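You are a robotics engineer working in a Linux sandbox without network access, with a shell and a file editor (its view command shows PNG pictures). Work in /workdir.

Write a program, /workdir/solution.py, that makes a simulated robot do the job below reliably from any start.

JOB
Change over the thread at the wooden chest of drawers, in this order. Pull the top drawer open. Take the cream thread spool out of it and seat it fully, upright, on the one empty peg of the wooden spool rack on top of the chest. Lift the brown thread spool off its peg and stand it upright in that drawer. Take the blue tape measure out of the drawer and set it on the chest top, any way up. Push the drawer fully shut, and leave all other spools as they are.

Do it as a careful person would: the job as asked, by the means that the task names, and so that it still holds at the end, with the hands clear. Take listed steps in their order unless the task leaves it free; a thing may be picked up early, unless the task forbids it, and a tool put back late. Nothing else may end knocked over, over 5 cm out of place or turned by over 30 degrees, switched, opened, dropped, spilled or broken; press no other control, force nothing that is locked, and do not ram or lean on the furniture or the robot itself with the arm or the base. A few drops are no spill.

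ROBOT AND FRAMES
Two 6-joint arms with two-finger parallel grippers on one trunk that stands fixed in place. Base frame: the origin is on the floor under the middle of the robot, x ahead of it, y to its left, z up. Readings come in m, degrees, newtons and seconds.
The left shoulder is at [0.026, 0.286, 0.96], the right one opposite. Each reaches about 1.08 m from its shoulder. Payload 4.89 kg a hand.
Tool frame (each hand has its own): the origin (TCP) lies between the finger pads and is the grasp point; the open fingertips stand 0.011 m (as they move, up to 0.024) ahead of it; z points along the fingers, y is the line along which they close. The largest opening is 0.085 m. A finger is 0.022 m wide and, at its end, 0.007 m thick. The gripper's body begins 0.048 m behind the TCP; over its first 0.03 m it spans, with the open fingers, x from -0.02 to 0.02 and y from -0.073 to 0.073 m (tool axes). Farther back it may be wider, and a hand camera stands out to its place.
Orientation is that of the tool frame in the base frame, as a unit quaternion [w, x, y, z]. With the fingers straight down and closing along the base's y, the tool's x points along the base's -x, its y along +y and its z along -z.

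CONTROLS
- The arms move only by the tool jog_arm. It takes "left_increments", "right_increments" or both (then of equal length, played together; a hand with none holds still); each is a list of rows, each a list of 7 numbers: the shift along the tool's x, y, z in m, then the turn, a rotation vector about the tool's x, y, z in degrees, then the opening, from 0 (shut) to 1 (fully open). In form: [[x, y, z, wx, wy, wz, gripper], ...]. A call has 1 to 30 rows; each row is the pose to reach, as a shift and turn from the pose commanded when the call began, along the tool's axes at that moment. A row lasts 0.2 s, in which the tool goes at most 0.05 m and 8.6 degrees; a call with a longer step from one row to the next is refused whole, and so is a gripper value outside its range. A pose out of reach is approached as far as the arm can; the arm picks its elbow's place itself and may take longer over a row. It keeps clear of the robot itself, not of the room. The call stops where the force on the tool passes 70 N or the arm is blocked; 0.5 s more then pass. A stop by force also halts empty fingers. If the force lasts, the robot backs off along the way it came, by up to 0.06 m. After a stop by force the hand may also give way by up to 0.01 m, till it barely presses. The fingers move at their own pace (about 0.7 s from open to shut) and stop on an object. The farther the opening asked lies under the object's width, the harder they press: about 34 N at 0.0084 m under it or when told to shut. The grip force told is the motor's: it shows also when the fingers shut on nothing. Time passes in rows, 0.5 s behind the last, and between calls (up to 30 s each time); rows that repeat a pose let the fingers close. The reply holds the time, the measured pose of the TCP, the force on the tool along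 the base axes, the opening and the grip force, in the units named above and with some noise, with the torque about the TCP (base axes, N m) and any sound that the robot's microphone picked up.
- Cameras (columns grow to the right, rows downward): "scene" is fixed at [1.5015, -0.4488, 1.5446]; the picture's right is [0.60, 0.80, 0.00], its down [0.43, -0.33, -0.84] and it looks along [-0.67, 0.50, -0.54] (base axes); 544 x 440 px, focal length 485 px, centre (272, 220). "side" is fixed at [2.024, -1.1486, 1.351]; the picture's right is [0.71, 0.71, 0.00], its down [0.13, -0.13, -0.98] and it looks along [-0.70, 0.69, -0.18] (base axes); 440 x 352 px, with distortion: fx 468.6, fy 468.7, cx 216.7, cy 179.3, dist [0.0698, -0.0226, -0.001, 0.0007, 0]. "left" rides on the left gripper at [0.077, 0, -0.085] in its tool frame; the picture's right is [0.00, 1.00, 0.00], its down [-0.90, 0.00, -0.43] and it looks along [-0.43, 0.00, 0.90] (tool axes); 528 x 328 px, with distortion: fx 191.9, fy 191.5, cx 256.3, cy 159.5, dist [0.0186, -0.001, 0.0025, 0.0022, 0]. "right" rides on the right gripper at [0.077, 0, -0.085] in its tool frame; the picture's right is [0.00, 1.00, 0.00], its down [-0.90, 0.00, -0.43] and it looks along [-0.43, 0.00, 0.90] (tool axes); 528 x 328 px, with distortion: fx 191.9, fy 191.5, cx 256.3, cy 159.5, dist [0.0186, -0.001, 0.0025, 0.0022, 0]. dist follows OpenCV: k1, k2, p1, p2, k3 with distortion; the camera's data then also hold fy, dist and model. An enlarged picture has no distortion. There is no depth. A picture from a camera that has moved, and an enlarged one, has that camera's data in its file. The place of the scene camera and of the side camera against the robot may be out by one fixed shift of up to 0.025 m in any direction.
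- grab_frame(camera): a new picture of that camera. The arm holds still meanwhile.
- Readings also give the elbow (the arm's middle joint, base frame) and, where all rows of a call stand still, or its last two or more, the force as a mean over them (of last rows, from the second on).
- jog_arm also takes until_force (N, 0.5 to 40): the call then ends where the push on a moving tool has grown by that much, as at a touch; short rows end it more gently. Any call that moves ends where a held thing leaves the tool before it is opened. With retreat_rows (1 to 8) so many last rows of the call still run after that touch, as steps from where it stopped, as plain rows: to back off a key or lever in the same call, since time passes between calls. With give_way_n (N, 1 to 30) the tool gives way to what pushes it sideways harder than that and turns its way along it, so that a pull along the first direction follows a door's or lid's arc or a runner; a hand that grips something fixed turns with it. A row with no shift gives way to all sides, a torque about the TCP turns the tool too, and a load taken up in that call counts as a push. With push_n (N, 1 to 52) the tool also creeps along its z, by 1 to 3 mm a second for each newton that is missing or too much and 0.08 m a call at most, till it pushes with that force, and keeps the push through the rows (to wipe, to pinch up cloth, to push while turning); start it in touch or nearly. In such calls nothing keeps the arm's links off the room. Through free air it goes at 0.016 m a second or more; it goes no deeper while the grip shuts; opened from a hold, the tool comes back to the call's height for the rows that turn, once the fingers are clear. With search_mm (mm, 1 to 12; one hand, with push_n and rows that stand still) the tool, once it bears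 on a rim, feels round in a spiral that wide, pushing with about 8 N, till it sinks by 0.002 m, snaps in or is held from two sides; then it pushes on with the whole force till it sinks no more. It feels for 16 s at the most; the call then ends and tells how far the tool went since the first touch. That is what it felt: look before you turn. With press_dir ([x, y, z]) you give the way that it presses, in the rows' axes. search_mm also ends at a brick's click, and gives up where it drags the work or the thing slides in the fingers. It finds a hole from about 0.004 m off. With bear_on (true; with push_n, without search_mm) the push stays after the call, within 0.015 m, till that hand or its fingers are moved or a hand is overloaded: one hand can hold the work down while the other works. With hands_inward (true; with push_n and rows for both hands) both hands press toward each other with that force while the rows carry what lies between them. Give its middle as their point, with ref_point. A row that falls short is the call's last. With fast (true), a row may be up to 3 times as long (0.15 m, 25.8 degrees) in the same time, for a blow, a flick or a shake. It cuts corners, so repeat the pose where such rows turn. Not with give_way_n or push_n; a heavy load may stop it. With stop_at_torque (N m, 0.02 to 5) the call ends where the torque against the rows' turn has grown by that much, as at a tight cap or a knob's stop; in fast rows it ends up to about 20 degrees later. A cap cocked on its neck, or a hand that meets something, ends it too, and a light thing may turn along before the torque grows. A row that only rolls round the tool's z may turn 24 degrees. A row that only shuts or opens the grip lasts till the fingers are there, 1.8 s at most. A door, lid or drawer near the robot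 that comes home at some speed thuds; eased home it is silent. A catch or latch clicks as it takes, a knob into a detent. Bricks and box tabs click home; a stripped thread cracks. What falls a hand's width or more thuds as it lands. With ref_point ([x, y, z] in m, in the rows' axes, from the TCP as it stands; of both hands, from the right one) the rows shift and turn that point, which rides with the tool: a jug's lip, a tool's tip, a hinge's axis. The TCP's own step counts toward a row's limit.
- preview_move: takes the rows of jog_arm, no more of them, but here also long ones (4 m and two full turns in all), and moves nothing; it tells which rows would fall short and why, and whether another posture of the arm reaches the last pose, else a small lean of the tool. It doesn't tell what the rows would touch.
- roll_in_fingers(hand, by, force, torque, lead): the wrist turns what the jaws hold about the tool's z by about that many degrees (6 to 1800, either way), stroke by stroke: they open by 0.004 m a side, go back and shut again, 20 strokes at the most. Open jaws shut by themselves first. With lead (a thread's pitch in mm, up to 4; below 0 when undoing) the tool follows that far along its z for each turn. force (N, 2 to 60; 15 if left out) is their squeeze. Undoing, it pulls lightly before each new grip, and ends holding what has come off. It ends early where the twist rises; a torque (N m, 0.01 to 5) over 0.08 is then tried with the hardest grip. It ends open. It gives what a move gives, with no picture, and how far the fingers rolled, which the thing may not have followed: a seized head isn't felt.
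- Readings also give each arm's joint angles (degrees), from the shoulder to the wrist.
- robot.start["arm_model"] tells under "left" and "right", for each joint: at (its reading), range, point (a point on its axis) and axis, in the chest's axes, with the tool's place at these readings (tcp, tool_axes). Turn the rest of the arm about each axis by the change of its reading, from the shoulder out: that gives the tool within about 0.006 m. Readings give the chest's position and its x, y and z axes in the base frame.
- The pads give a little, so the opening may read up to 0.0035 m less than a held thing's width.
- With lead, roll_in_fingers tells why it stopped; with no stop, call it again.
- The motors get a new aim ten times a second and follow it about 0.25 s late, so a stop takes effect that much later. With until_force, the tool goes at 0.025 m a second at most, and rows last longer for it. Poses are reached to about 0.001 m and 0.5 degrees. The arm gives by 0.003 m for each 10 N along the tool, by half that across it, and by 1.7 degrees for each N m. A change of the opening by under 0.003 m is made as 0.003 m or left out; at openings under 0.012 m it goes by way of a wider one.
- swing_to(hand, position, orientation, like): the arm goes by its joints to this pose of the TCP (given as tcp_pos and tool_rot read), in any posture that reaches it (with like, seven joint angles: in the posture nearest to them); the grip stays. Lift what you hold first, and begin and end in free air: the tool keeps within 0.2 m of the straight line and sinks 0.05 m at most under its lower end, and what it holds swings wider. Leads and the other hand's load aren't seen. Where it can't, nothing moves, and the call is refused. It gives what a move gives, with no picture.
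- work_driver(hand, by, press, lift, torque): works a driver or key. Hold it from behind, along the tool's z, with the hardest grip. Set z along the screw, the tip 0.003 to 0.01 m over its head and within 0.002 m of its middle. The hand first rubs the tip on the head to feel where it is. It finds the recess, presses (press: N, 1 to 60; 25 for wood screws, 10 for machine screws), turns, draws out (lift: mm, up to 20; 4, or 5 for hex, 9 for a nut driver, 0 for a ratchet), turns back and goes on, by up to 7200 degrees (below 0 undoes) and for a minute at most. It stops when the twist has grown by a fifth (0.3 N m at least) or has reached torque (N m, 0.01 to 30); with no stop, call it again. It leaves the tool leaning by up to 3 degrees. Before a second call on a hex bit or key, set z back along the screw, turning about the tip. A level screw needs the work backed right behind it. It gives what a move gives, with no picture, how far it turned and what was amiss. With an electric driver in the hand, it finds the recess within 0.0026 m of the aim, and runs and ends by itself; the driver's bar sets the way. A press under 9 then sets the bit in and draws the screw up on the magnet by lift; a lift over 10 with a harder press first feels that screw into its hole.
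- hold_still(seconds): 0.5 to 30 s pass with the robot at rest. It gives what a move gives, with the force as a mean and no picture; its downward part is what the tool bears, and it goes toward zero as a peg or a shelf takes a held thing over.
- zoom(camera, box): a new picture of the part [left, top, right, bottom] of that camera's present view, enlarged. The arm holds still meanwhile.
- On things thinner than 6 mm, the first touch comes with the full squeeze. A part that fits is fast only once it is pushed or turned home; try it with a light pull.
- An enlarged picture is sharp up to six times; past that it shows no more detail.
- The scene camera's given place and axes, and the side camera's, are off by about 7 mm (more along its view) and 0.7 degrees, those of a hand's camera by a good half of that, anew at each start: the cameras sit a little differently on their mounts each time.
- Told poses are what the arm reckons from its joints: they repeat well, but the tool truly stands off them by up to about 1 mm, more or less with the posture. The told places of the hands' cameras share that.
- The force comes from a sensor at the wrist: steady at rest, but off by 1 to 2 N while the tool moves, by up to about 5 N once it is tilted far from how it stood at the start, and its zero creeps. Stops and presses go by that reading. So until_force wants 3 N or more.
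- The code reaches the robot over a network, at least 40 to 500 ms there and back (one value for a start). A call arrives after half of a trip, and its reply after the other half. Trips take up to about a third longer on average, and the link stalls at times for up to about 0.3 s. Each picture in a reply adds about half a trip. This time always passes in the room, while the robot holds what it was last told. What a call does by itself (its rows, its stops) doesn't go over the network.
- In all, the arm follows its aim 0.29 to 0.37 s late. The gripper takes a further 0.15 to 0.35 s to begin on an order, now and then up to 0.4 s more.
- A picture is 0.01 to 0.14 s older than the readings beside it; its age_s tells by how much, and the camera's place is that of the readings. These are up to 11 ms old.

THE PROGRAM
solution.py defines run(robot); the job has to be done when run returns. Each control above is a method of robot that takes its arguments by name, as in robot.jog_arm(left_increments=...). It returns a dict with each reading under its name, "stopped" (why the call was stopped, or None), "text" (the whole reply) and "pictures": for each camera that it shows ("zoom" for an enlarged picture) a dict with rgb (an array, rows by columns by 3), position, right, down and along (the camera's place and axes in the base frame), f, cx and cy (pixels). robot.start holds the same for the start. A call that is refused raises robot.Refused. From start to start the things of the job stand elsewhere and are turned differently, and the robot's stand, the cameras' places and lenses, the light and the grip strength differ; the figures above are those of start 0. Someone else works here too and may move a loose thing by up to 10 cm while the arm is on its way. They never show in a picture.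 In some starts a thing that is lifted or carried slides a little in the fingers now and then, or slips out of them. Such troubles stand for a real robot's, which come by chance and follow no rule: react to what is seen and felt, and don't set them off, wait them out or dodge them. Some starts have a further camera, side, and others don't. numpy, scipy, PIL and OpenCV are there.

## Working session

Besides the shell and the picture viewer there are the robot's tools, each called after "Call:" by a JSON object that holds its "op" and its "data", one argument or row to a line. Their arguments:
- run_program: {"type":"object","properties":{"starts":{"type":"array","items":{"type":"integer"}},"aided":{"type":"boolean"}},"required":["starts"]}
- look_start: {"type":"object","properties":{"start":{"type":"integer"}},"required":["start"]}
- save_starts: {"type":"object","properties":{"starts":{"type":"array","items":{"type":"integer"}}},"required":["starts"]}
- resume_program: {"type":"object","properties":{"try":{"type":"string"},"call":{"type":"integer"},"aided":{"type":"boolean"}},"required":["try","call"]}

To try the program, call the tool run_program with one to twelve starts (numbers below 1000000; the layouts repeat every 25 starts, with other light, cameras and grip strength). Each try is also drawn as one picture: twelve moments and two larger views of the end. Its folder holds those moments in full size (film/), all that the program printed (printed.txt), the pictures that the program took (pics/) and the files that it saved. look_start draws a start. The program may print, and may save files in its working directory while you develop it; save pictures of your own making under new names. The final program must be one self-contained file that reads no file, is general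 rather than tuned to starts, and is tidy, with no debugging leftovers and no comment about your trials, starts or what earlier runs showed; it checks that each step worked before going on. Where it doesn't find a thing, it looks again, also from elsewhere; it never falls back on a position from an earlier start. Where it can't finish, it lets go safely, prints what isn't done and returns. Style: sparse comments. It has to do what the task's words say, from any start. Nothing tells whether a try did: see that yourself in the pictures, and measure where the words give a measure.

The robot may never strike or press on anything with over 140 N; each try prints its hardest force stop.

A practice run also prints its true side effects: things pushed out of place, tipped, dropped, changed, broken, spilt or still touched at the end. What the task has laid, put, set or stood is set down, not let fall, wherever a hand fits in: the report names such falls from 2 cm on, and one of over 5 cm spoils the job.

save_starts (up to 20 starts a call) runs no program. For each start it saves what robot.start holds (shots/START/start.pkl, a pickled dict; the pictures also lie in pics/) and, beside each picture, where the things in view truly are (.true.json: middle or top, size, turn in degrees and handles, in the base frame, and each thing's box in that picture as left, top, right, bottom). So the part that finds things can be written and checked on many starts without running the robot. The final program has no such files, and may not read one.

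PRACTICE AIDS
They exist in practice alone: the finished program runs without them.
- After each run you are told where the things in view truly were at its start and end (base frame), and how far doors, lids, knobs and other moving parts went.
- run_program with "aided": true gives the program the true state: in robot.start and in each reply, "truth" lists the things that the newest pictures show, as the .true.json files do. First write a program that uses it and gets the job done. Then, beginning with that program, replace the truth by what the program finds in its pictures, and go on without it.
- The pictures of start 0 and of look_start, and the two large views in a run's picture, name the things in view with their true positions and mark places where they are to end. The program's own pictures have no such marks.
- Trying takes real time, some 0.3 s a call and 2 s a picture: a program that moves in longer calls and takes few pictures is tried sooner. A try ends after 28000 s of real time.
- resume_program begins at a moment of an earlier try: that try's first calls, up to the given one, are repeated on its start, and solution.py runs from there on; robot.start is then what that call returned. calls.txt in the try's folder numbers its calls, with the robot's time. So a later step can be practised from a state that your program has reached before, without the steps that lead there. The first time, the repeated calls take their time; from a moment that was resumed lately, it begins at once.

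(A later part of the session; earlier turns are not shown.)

```bash
cd /workdir && ls && wc -l src/* && cat build.py && cat src/0_const.py src/a_kin.py src/b_view.py
```

```text
build.py
lg.sh
lib.py
mont.py
old
pics
runs
shots
solution.py
src
start0
summ.py
t1.py
t10.py
t11.py
t12.py
t13.py
t14.py
t15.py
t16.py
t17.py
t2.py
t3.py
t4.py
t5.py
t6.py
t7.py
t8.py
t9.py
v
   42 src/0_const.py
  102 src/a_kin.py
   63 src/b_view.py
   71 src/c_world.py
  219 src/d_chest.py
  282 src/e_things.py
  189 src/f_arm.py
  564 src/g_job.py
   57 src/z_debug.py
 1589 total
import sys,re,pickle,numpy as np
files=['0_const','a_kin','b_view','c_world','d_chest','e_things','f_arm','g_job']
s=''.join(open(f'/workdir/src/{f}.py').read() for f in files)
mode=sys.argv[1] if len(sys.argv)>1 else 'dev'
if mode=='final':
    s=re.sub(r'(?m)^ *dbg\(.*\n','',s)
else:
    F=[]
    for k,v in (eval(sys.argv[2]) if len(sys.argv)>2 else {}).items():
        st=pickle.load(open(f'/workdir/shots/{k}/start.pkl','rb'))
        F.append((list(map(float,[*st['left_tcp_pos'],*st['right_tcp_pos']])),v))
    assert len({tuple(f[0]) for f in F})==len(F),'keys clash'
    s+=f"\nFAULTS = {F}\n"+open('/workdir/src/z_debug.py').read()
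compile(s,'solution','exec')
open('/workdir/solution.py','w').write(s); print(len(s.splitlines()),'lines')
"""Thread changeover at a chest of drawers."""
import copy
import heapq
import itertools
import math

import cv2
import numpy as np
from scipy.optimize import least_squares, minimize
from scipy.spatial.transform import Rotation, Slerp

UP = np.array([0.0, 0.0, 1.0])
FULL_GAP = 0.085
FINGER_BALLS = 84
BEAM = (0.06, 0, 0.775), (0.11, 0.55, 0.025)
LEANS = range(-50, 70, 5)
HALF_TURNS = np.array([0, math.pi])
NO_LOAD = np.zeros((0, 4))
JOINT_WEIGHTS = np.array([1.0, 1.0, 0.8, 0.4, 0.4, 0.25])

# Sizes of the furniture and the things; the chest's own axes are u (along the front) and v (toward the back).
TOP_HALF, TOP_Z = np.array([0.4, 0.225]), 0.95
FRONT_V, TRAVEL = -0.215, 0.343
KNOB_U, KNOB_V, KNOB_Z, KNOB_WIDTH = 0.201, -0.238, 0.831, 0.034
INSIDE_U, INSIDE_V, FLOOR_Z, RIM_Z = 0.348, (-0.187, 0.175), 0.769, 0.892
SPOOL_R, SPOOL_H, REEL_H = 0.0145, 0.054, 0.043
RACK_HALF, RACK_Z, PEG_H = (0.05, 0.14), 0.962, 0.038
PEGS = np.array([(u, v, 0.0) for u in (-0.023, 0.023) for v in np.arange(-2, 3) * 0.052])
UPRIGHT, LYING = (2 * SPOOL_R, 2 * SPOOL_R, SPOOL_H), (2 * SPOOL_R, SPOOL_H, 2 * SPOOL_R)
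TAPE_SIZE = (0.072, 0.032, 0.067)

# Colours, as shares of the white of a spool's end.
CREAM, BROWN = (0.75, 0.69, 0.55), (0.31, 0.19, 0.115)
WOOD = (0.81, 0.68, 0.53)


class Trouble(Exception):
    """A step did not go as it should."""


class OutOfReach(Trouble):
    """No way of holding a thing suits both its place and its goal."""


def unit(v):
    v = np.asarray(v, float)
    return v / np.maximum(np.linalg.norm(v, axis=-1, keepdims=True), 1e-12)


def rotm(vec):
    return Rotation.from_rotvec(vec).as_matrix()


def rotv(mat):
    return Rotation.from_matrix(mat).as_rotvec()


def dot(a, b):
    return np.sum(a * b, axis=-1)


def angle_about(axis, a, b):
    return np.arctan2(dot(axis, np.cross(a, b)), dot(a, b) - dot(a, axis) * dot(b, axis))


def tool_axes(heading, lean, flip=False):
    """Fingers leaning from straight down toward the heading, closing level; the camera is above unless flipped."""
    h = np.array([math.cos(heading), math.sin(heading), 0.0])
    z = math.sin(lean) * h - math.cos(lean) * UP
    x = (math.cos(lean) * h + math.sin(lean) * UP) * (-1 if flip else 1)
    return np.column_stack([x, np.cross(z, x), z])


class Kinematics:
    """Closed-form model of one arm."""

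    JOINTS = [0, 1, 3, 4, 5, 6]

    def __init__(self, model, origin):
        j = self.JOINTS
        self.q0 = np.radians(model["at"])[j]
        self.limits = np.radians(model["range"])[j]
        self.pts = np.array(model["point"])[j] + origin
        self.axes = unit(np.array(model["axis"])[j])
        self.tcp = np.array(model["tcp"]) + origin
        self.rot = np.array(model["tool_axes"]).T
        p, a = self.pts, self.axes
        centre = p[4] + a[4] * dot(self.tcp - p[4], a[4])
        self.hand = dot(self.tcp - centre, self.rot[:, 2])
        self.offset = dot(centre - p[0], a[1])
        self.link5 = dot(centre - p[3], a[4])
        self.ahead = np.cross(a[1], UP)
        flat = lambda v: np.array([dot(v, self.ahead), v[2]])
        self.upper, self.fore = flat(p[2] - p[1]), flat(p[3] - p[2])
        self.lateral = [dot(v - p[0], a[1]) for v in p[1:4]]
        self.foot = np.array([p[0, 0], p[0, 1], p[1, 2]])

    def solve(self, pos, rot, wrist=1):
        """Joint angles, the points along the arm, and the least margin to a limit (below 0: out of reach)."""
        pos = np.atleast_2d(pos)
        rot = np.broadcast_to(rot, (len(pos), 3, 3))
        a, z = self.axes, rot[:, :, 2]
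        centre = pos - self.hand * z
        d = centre - self.foot
        radius = np.maximum(np.hypot(d[:, 0], d[:, 1]), abs(self.offset) + 1e-6)
        yaw = np.arctan2(d[:, 1], d[:, 0]) - np.arcsin(self.offset / radius)
        ahead = np.stack([np.cos(yaw), np.sin(yaw), 0 * yaw], -1)
        side = np.cross(UP, ahead)
        a5 = wrist * unit(np.cross(side, z)) * np.sign(dot(np.cross(a[1], self.rot[:, 2]), a[4]))
        w1 = centre - self.link5 * a5 - self.foot
        r, h = dot(w1, ahead), w1[:, 2]
        l1, l2 = np.linalg.norm(self.upper), np.linalg.norm(self.fore)
        cos_bend = (r * r + h * h - l1 * l1 - l2 * l2) / (2 * l1 * l2)
        bend = np.arccos(np.clip(cos_bend, -1, 1))
        lean = np.arctan2(r, h) - np.arctan2(l2 * np.sin(bend), l1 + l2 * np.cos(bend))
        lean0, fore0 = math.atan2(*self.upper), math.atan2(*self.fore)
        pitch = np.arctan2(dot(a5, ahead), a5[:, 2]) - math.atan2(dot(a[4], self.ahead), a[4][2])
        s5, s6 = dot(a[3], a[1]), dot(a[5], self.rot[:, 2])
        dq = np.stack([
            angle_about(a[0], self.ahead, ahead),
            lean - lean0,
            bend - (fore0 - lean0),
            np.sign(s5) * (pitch - (lean + bend - fore0)),
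            angle_about(a5, side, z) - angle_about(a[4], a[1], self.rot[:, 2]),
            np.sign(s6) * (angle_about(z, a5, rot[:, :, 0]) - angle_about(self.rot[:, 2], a[4], self.rot[:, 0])),
        ], -1)
        middle = self.limits.mean(1)
        q = (self.q0 + dq - middle + np.pi) % (2 * np.pi) - np.pi + middle
        margin = np.minimum(q - self.limits[:, 0], self.limits[:, 1] - q).min(1)
        margin = np.minimum(margin, np.arccos(np.clip(np.abs(dot(side, z)), 0, 1)))
        margin = np.minimum(margin, bend - 0.1)
        elbow = self.foot + l1 * (np.sin(lean)[:, None] * ahead + np.cos(lean)[:, None] * UP)
        wrist1 = self.foot + r[:, None] * ahead + h[:, None] * UP
        chain = np.stack([
            self.foot + self.lateral[0] * side, elbow + self.lateral[0] * side, elbow + self.lateral[1] * side,
            wrist1 + self.lateral[2] * side, wrist1 + self.offset * side, centre], 1)
        return q, chain, margin

    def forward(self, q):
        rot, shift = np.eye(3), 0
        for p, a, d in zip(self.pts, self.axes, (np.atleast_2d(q) - self.q0).T):
            step = rotm(np.outer(d, a))
            rot, shift = rot @ step, shift + (rot @ (p - step @ p)[..., None])[..., 0]
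        return rot @ self.tcp + shift, rot @ self.rot


class View:
    """One picture with its camera."""

    def __init__(self, pic):
        self.rgb = np.asarray(pic["rgb"])
        self.origin = np.array(pic["position"], float)
        self.axes = rotm(rotv(np.column_stack([pic["right"], pic["down"], pic["along"]])))
        self.focal = np.array([pic["f"], pic.get("fy", pic["f"])], float)
        self.centre = np.array([pic["cx"], pic["cy"]], float) - 0.5
        self.dist = np.array(pic.get("dist", np.zeros(5)), float)
        self.size = np.array(self.rgb.shape[1::-1])
        self.clear, self.tint, self.corrected = np.ones(self.rgb.shape[:2], np.uint8), np.ones(3), False

    def moved(self, shift, turn):
        """The same picture with its camera shifted and turned in its own axes."""
        view = copy.copy(self)
        view.origin, view.axes = self.origin + self.axes @ shift, self.axes @ rotm(turn)
        return view

    def hide(self, centres, radii):
        depths = (centres - self.origin) @ self.axes[:, 2]
        for px, radius, depth in zip(self.project(centres), radii, depths):
            if depth > 0.03:
                cv2.circle(self.clear, px.round().astype(int).tolist(), int(self.focal[0] * radius / depth) + 1, 0, -1)

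    def warp(self, xy):
        k1, k2, p1, p2, k3 = self.dist
        x, y = xy[..., 0], xy[..., 1]
        r2 = np.minimum(x * x + y * y, 4.0)
        gain = 1 + r2 * (k1 + r2 * (k2 + r2 * k3))
        return np.stack([x * gain + 2 * p1 * x * y + p2 * (r2 + 2 * x * x),
                         y * gain + p1 * (r2 + 2 * y * y) + 2 * p2 * x * y], -1)

    def project(self, pts):
        local = (np.asarray(pts) - self.origin) @ self.axes
        return self.warp(local[..., :2] / np.maximum(local[..., 2:], 1e-3)) * self.focal + self.centre

    def rays(self, px):
        target = (np.asarray(px, float) - self.centre) / self.focal
        xy = target
        for _ in range(6):
            xy = xy + target - self.warp(xy)
        return unit(np.concatenate([xy, np.ones_like(xy[..., :1])], -1) @ self.axes.T)

    def hit(self, px, point, normal=UP):
        ray = self.rays(px)
        return self.origin + ray * (dot(point - self.origin, normal) / dot(ray, normal))[..., None]

    def sees(self, pts, border=1):
        px = self.project(pts)
        return np.all((px >= border) & (px <= self.size - 1 - border), axis=-1)

    def shows(self, pts):
        return self.sees(pts) & (self.sample(pts, self.clear) > 0)

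    def sample(self, pts, image=None):
        image = self.rgb if image is None else image
        px = np.clip(self.project(pts), -5, 5000).astype(np.float32)
        grid = px if px.ndim == 3 else px.reshape(-1, 1, 2)
        out = cv2.remap(image, grid[..., 0], grid[..., 1], cv2.INTER_LINEAR, borderMode=cv2.BORDER_REPLICATE)
        return out.reshape(px.shape[:-1] + image.shape[2:])
```

```bash
cd /workdir && cat src/c_world.py src/d_chest.py
```

```text
def tip_ahead(gap):
    return 0.024 - 0.013 * (gap / FULL_GAP) ** 2.9


def hand_balls(gap):
    """The hand as balls (x, y, z, radius) in the tool frame, the fingers first."""
    tip, y = tip_ahead(gap), gap / 2
    fingers, rest = [], []
    for s in (-1, 1):
        for d in np.linspace(0.001, 0.036, 7):
            fingers += [(x, s * (y + t), tip - d, 0.001) for x in (-0.01, 0.01) for t in (0.001, 0.006)]
            fingers += [(x, s * (y + 0.004 + 0.48 * d), tip - d - 0.002, 0.003) for x in (-0.0045, 0.0045)]
        rest += [(x, s * (y + d), tip - 0.048, 0.0105) for x in (-0.005, 0.005) for d in (0.007, 0.021)]
        rest += [(0, s * ((y + 0.023) * (1 - t) + 0.059 * t), (tip - 0.05) * (1 - t) - 0.085 * t, 0.011)
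                 for t in (0.33, 0.66, 1)]
        rest += [(x, s * (y / 2 + 0.011), tip / 2 - 0.06, 0.009) for x in (-0.01, 0.01)]
        rest += [(0, s * 0.013, -0.068, 0.021), (0, s * 0.026, -0.086, 0.021)]
        rest += [(-0.043, s * 0.009, z, 0.015) for z in (-0.092, -0.112)]
    rest += [(0.027 * math.cos(t), 0.027 * math.sin(t), -0.108, 0.012) for t in np.arange(8) * math.pi / 4]
    rest += [(0, 0, z, 0.04) for z in (-0.127, -0.15, -0.175, -0.2)]
    rest += [(0.081, 0, -0.1, 0.022), (0.052, 0, -0.115, 0.011)]
    return np.array(fingers + rest)


def arm_balls(chain, rot):
    """The links as balls: upper arm (6), forearm (9), first wrist housing (2), the other wrist housings (6)."""
    shoulder, elbow_in, elbow_out, wrist1, wrist2, centre = np.moveaxis(chain, 1, 0)
    parts = [(shoulder, elbow_in, np.linspace(0, 1, 6), [0.075, 0.06, 0.055, 0.055, 0.06, 0.075]),
             (elbow_out, wrist1, np.linspace(0, 0.92, 9), [0.065] + [0.045] * 8),
             (wrist1, wrist2, [-0.22, 0.3], [0.048] * 2),
             (wrist2, centre, [-0.27, 0.1, 0.5, 1.0], [0.048] * 4),
             (centre, centre - rot[:, :, 2], [0.03, -0.03], [0.048, 0.042])]
    pts = [a[:, None] + np.reshape(t, (1, -1, 1)) * (b - a)[:, None] for a, b, t, _ in parts]
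    return np.concatenate(pts, 1), np.concatenate([r for *_, r in parts])


def ball_gap(a, ra, b, rb):
    sq = dot(a, a)[:, :, None] + dot(b, b)[:, None] - 2 * a @ np.swapaxes(b, 1, 2)
    return (np.sqrt(np.maximum(sq, 0)) - ra[:, None] - rb).min((1, 2))


class Solids:
    """Upright boxes and cylinders that the robot has to keep clear of."""

    def __init__(self):
        self.items = []

    def box(self, centre, half, yaw=0.0, rounding=0.0):
        self.items.append((np.array(centre, float), np.array(half, float), yaw, rounding))

    def post(self, foot, radius, height):
        self.box(foot + UP * height / 2, [0, 0, height / 2], 0.0, radius)

    def distance(self, pts, reach=0.16):
        """Signed distance of each point to the nearest solid, capped at reach."""
        x, y, z = (np.ascontiguousarray(pts[..., i], np.float32).ravel() for i in range(3))
        best = np.full(len(x), reach, np.float32)
        for centre, half, yaw, rounding in self.items:
            c, s = math.cos(yaw), math.sin(yaw)
            wide = np.array([abs(c) * half[0] + abs(s) * half[1], abs(s) * half[0] + abs(c) * half[1]]) + rounding
            near = np.flatnonzero((np.abs(z - centre[2]) < half[2] + best) & (np.abs(x - centre[0]) < wide[0] + best)
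                                  & (np.abs(y - centre[1]) < wide[1] + best))
            dx, dy = x[near] - centre[0], y[near] - centre[1]
            a, b = np.abs(c * dx + s * dy) - half[0], np.abs(c * dy - s * dx) - half[1]
            flat = np.hypot(np.maximum(a, 0), np.maximum(b, 0)) + np.minimum(np.maximum(a, b), 0) - rounding
            tall = np.abs(z[near] - centre[2]) - half[2]
            d = np.hypot(np.maximum(flat, 0), np.maximum(tall, 0)) + np.minimum(np.maximum(flat, tall), 0)
            best[near] = np.minimum(best[near], d)
        return best.reshape(pts.shape[:-1])


class Frame:
    """A place and a turn on the floor."""

    def __init__(self, x, y, yaw):
        self.origin, self.yaw = np.array([x, y, 0.0]), yaw
        self.axes = rotm(UP * yaw)

    def at(self, *pts):
        return self.origin + np.asarray(pts[0] if len(pts) == 1 else pts, float) @ self.axes.T

    def local(self, pts):
        return (np.asarray(pts) - self.origin) @ self.axes

    def area(self, half, z, u=0.0, v=0.0):
        return Area(self.at(u, v, z), half, self.yaw)


class Area:
    """A level rectangle."""

    def __init__(self, middle, half, yaw=0.0):
        self.middle, self.half, self.yaw = np.array(middle, float), np.ones(2) * half, yaw
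        self.frame, self.z = Frame(*middle[:2], yaw), middle[2]

    def raised(self, rise, margin=0.0):
        return Area(self.middle + UP * rise, np.maximum(self.half + margin, 0), self.yaw)

    def grid(self, step):
        u, v = (np.arange(-round(h / step), round(h / step) + 1) * step for h in self.half)
        return self.frame.at(np.stack([*np.meshgrid(u, v), np.full((len(v), len(u)), self.z)], -1))

    def points(self, step):
        return self.grid(step).reshape(-1, 3)

    def covers(self, pts):
        return np.all(np.abs(self.frame.local(pts)[..., :2]) < self.half, axis=-1)


def warmth_and_light(rgb):
    log = np.log(cv2.GaussianBlur(rgb.astype(np.float32), (0, 0), 0.7) + 12)
    return np.dstack([log[..., 0] - log[..., 2], log[..., 1]])


def wood_level(feature):
    """The warmth that parts wood from wall and floor."""
    warmth = feature[..., 0][feature[..., 1] > np.percentile(feature[..., 1], 40)]
    scaled = np.clip(warmth * 170 + 20, 0, 255).astype(np.uint8)
    return (cv2.threshold(scaled, 0, 255, cv2.THRESH_OTSU)[0] - 20) / 170


def search_chest(view, near=None):
    """Places for the chest, best first, at which wood ends along the rim of its top and fills its body."""
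    feature = warmth_and_light(view.rgb)
    other = ((feature[..., 0] < wood_level(feature)) & (feature[..., 1] > 4.0)).astype(np.float32)
    if near is None:
        middle, reach, yaws = view.hit(view.size / 2, UP * TOP_Z), 0.6, np.radians(np.arange(0, 180, 2.5))
    else:
        middle, reach, yaws = near.origin, 0.12, near.yaw + np.radians(np.arange(-8, 9))
    step, n = 0.0125, round(reach / 0.0125)
    nu, nv = np.round(TOP_HALF / step).astype(int)

    def around(image, du=0, dv=0):
        row, col = image.shape[0] // 2 + dv, image.shape[1] // 2 + du
        return image[row - n:row + n + 1, col - n:col + n + 1]

    found = []
    for yaw in yaws:
        grid = Frame(*middle[:2], yaw).area(TOP_HALF + reach + step, TOP_Z).grid(step)
        flat, seen = view.sample(grid, feature / np.float32([0.2, 0.4])), view.sees(grid)
        beyond, score = view.sample(grid, other) * seen, 0
        for axis, box, du, dv in ((1, (1, 2 * nv - 1), nu, 0), (0, (2 * nu - 1, 1), 0, nv)):
            rise = np.clip(np.roll(flat, -1, axis) - np.roll(flat, 1, axis), -1, 1).sum(-1) * seen
            for sign in (-1, 1):
                edge = around(cv2.blur(-sign * rise, box), sign * du, sign * dv)
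                free = around(cv2.blur(np.roll(beyond, -sign, axis), box), sign * du, sign * dv)
                score += np.sqrt(np.maximum(edge, 0)) * (1 + free ** 2)
        for drop in (0, 0.25, 0.5):
            cut = grid - UP * drop
            foreign = np.where(view.sees(cut), view.sample(cut, other), np.float32(0.05))
            score *= np.exp(-2 * around(cv2.blur(foreign, (2 * nu - 3, 2 * nv - 3))))
        row, col = np.unravel_index(score.argmax(), score.shape)
        chest = Frame(*around(grid)[row, col, :2], yaw)
        facing_away = chest.local(np.zeros(3))[1] > 0
        found.append((score.max(), Frame(*chest.origin[:2], yaw + math.pi * facing_away)))
    return sorted(found, key=lambda f: -f[0])


def fit_chest(chest, views, reach):
    """Refines the chest's place on the rim of its top; also tells how many points of the rim agree."""
    rim, out = [], []
    for axis, sign in itertools.product((0, 1), (-1, 1)):
        for t in np.arange(-TOP_HALF[1 - axis] + 0.03, TOP_HALF[1 - axis] - 0.02, 0.015):
            p = np.array([t, t, TOP_Z])
            p[axis] = sign * TOP_HALF[axis]
            rim.append(p)
            out.append(np.eye(3)[axis] * sign)
    rim, out = np.array(rim), np.array(out)
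    features, misses = [warmth_and_light(view.rgb) for view in views], []
    for span in (reach, reach / 2, 0.006):
        offsets = np.arange(-span - 0.004, span + 0.0041, 0.0005)
        found, index = [], []
        for view, feature in zip(views, features):
            lines = chest.at(rim[:, None] + offsets[:, None] * out[:, None])
            along = np.cross(UP, out) @ chest.axes.T
            f = np.mean([view.sample(lines + d * along[:, None], feature) for d in (-0.005, 0, 0.005)], 0)
            drop = np.maximum((f[:, :-6] - f[:, 6:]) / (0.2, 0.4), 0).sum(-1)
            peak = drop.argmax(1)
            good = view.sees(lines).all(1) & (drop.max(1) > 0.2) & (f[..., 1].min(1) > f[:, 0, 1] - 1.3)
            good &= f[:, 0, 0] > np.percentile(feature[..., 0], 95) - 0.45
            found.append(lines[np.arange(len(rim)), peak + 3][good])
            index.append(np.flatnonzero(good))
        found, index = np.concatenate(found), np.concatenate(index)
        start = np.array([*chest.origin[:2], chest.yaw])

        def misfit(x):
            return np.r_[dot(Frame(*x).local(found) - rim[index], out[index]), (x - start) * 0.05]

        fit = least_squares(misfit, start, loss="cauchy", f_scale=span / 5)
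        chest, misses = Frame(*fit.x), np.abs(fit.fun[:-3])
    return chest, [int(np.sum((misses < 0.003) & (out[index, axis] != 0))) for axis in (0, 1)]


def find_discs(view, area):
    """The middles of the white spool ends that show in this area."""
    span = np.linalg.norm(area.middle - view.origin) / view.focal[0]
    step = float(np.clip(span * 0.8, 0.0006, 0.001))
    grid = area.grid(step)
    pale = cv2.GaussianBlur(view.rgb.astype(np.float32), (0, 0), max(0.4 * step / span, 0.3)).min(2)
    flat = view.sample(grid, pale)
    n = round(0.018 / step)
    radius = np.hypot(*np.mgrid[-n:n + 1, -n:n + 1]) * step

    def ring(image, low, high):
        kernel = ((radius >= low) & (radius <= high)).astype(np.float32)
        return cv2.filter2D(image, -1, kernel / kernel.sum())

    white = ring(flat, 0.0065, 0.0115)
    rough = np.sqrt(np.maximum(ring(flat * flat, 0.0065, 0.0115) - white ** 2, 0))
    score = (white - ring(flat, 0, 0.003) - 2 * rough) / (white + 10)
    score *= white > 0.97 * ring(flat, 0.0155, 0.018)
    peaks = (score > 0.1) & (score == cv2.dilate(score, np.ones((n, n)))) & (white > 0.45 * np.percentile(pale, 99))
    middles = [centre_bore(view, pale, point) for point in grid[peaks & view.shows(grid)]]
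    return np.reshape([middle for middle in middles if middle is not None], (-1, 3))


def centre_bore(view, pale, middle):
    """Centres a point on the bore in a spool's upper end; None if there is no bore."""
    turn = np.arange(32) * math.pi / 16
    spokes = np.c_[np.cos(turn), np.sin(turn), 0 * turn]
    radii = np.arange(0.0005, 0.0105, 0.0001)
    for _ in range(3):
        pts = middle + spokes[:, None] * radii[:, None]
        if not view.sees(pts).all():
            return None
        level = view.sample(pts, pale)
        white, dark = np.median(level[:, -25:]), level[:, :35].min(1, keepdims=True)
        if np.median(dark) > 0.85 * white or np.percentile(level[:, -25:], 8) < 0.75 * white:
            return None
        share = np.clip((white - level) / np.maximum(white - dark, 1), 0, 1)
        share[np.arange(len(radii)) < level[:, :35].argmin(1)[:, None]] = 1
        edge = radii[0] + np.clip((share - 0.25) / 0.5, 0, 1).sum(1) * 0.0001
        middle = middle + 2 * np.mean(edge[:, None] * spokes, 0)
    return middle if 0.002 < edge.mean() < 0.0058 and edge.std() < 0.0009 else None


def fit_rack(tops, prior_yaw):
    """The rack's frame from the tops of the spools on it; None if they don't stand like that."""
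    tops, best = tops * (1, 1, 0), (4, None)
    for a, b in itertools.combinations(tops, 2):
        if abs(np.linalg.norm(b - a) - 0.104) > 0.008:
            continue
        yaw = prior_yaw + (math.atan2(*(b - a)[1::-1]) - prior_yaw) % math.pi - math.pi / 2
        for peg in PEGS:
            frame = Frame(*((a + b) / 2 - rotm(UP * yaw) @ peg)[:2], yaw)
            miss = np.linalg.norm(tops[:, None] - frame.at(PEGS), axis=2).min(0)
            votes = np.sum(np.maximum(1 - (miss / 0.014) ** 2, 0))
            if votes > best[0]:
                best = (votes, frame)
    return best[1] and settle_rack(best[1], tops)


def pegs_under(rack, tops):
    """The peg that each of these tops stands on, or -1."""
    miss = np.linalg.norm((tops[:, None] - rack.at(PEGS))[..., :2], axis=2)
    return np.where(miss.min(1) < 0.013, miss.argmin(1), -1)


def settle_rack(rack, tops):
    pegs, start = pegs_under(rack, tops), np.array([*rack.origin[:2], rack.yaw])

    def misfit(x):
        return np.r_[(Frame(*x).at(PEGS[pegs]) - tops)[pegs >= 0, :2].ravel(), (x - start) * 0.01]

    return Frame(*least_squares(misfit, start, loss="soft_l1", f_scale=0.0007).x)


def calibrate(views, rack):
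    """The shift and turn of the hand's camera that make its views of the rack's spools agree; None if none does."""
    z, seen = RACK_Z + SPOOL_H, []
    for view in views:
        tops = find_discs(view, rack.area(np.add(RACK_HALF, 0.02), z))
        pegs = pegs_under(rack, tops)
        if np.sum(pegs >= 0) >= 5:
            seen.append((view, view.project(tops[pegs >= 0]), pegs[pegs >= 0]))
    if len(seen) < 3:
        return None

    def misses(x):
        places, slack = Frame(*x[6:9]).at(PEGS + UP * z), x[9:].reshape(-1, 3)
        return np.concatenate([(view.moved(x[:3], x[3:6]).hit(px, UP * z - s) + s - places[pegs])[:, :2].ravel()
                               for (view, px, pegs), s in zip(seen, slack)])

    def misfit(x):
        return np.r_[2.5 * np.arcsinh(misses(x) / 0.0005), x[:3] / 0.004, x[3:6] / 0.005, x[9:] / 0.0006]

    x = least_squares(misfit, np.r_[np.zeros(6), rack.origin[:2], rack.yaw, np.zeros(3 * len(seen))], x_scale=0.01).x
    return x[:6] if np.percentile(np.abs(misses(x)), 90) < 0.001 and np.abs(x[9:]).max() < 0.003 else None
```

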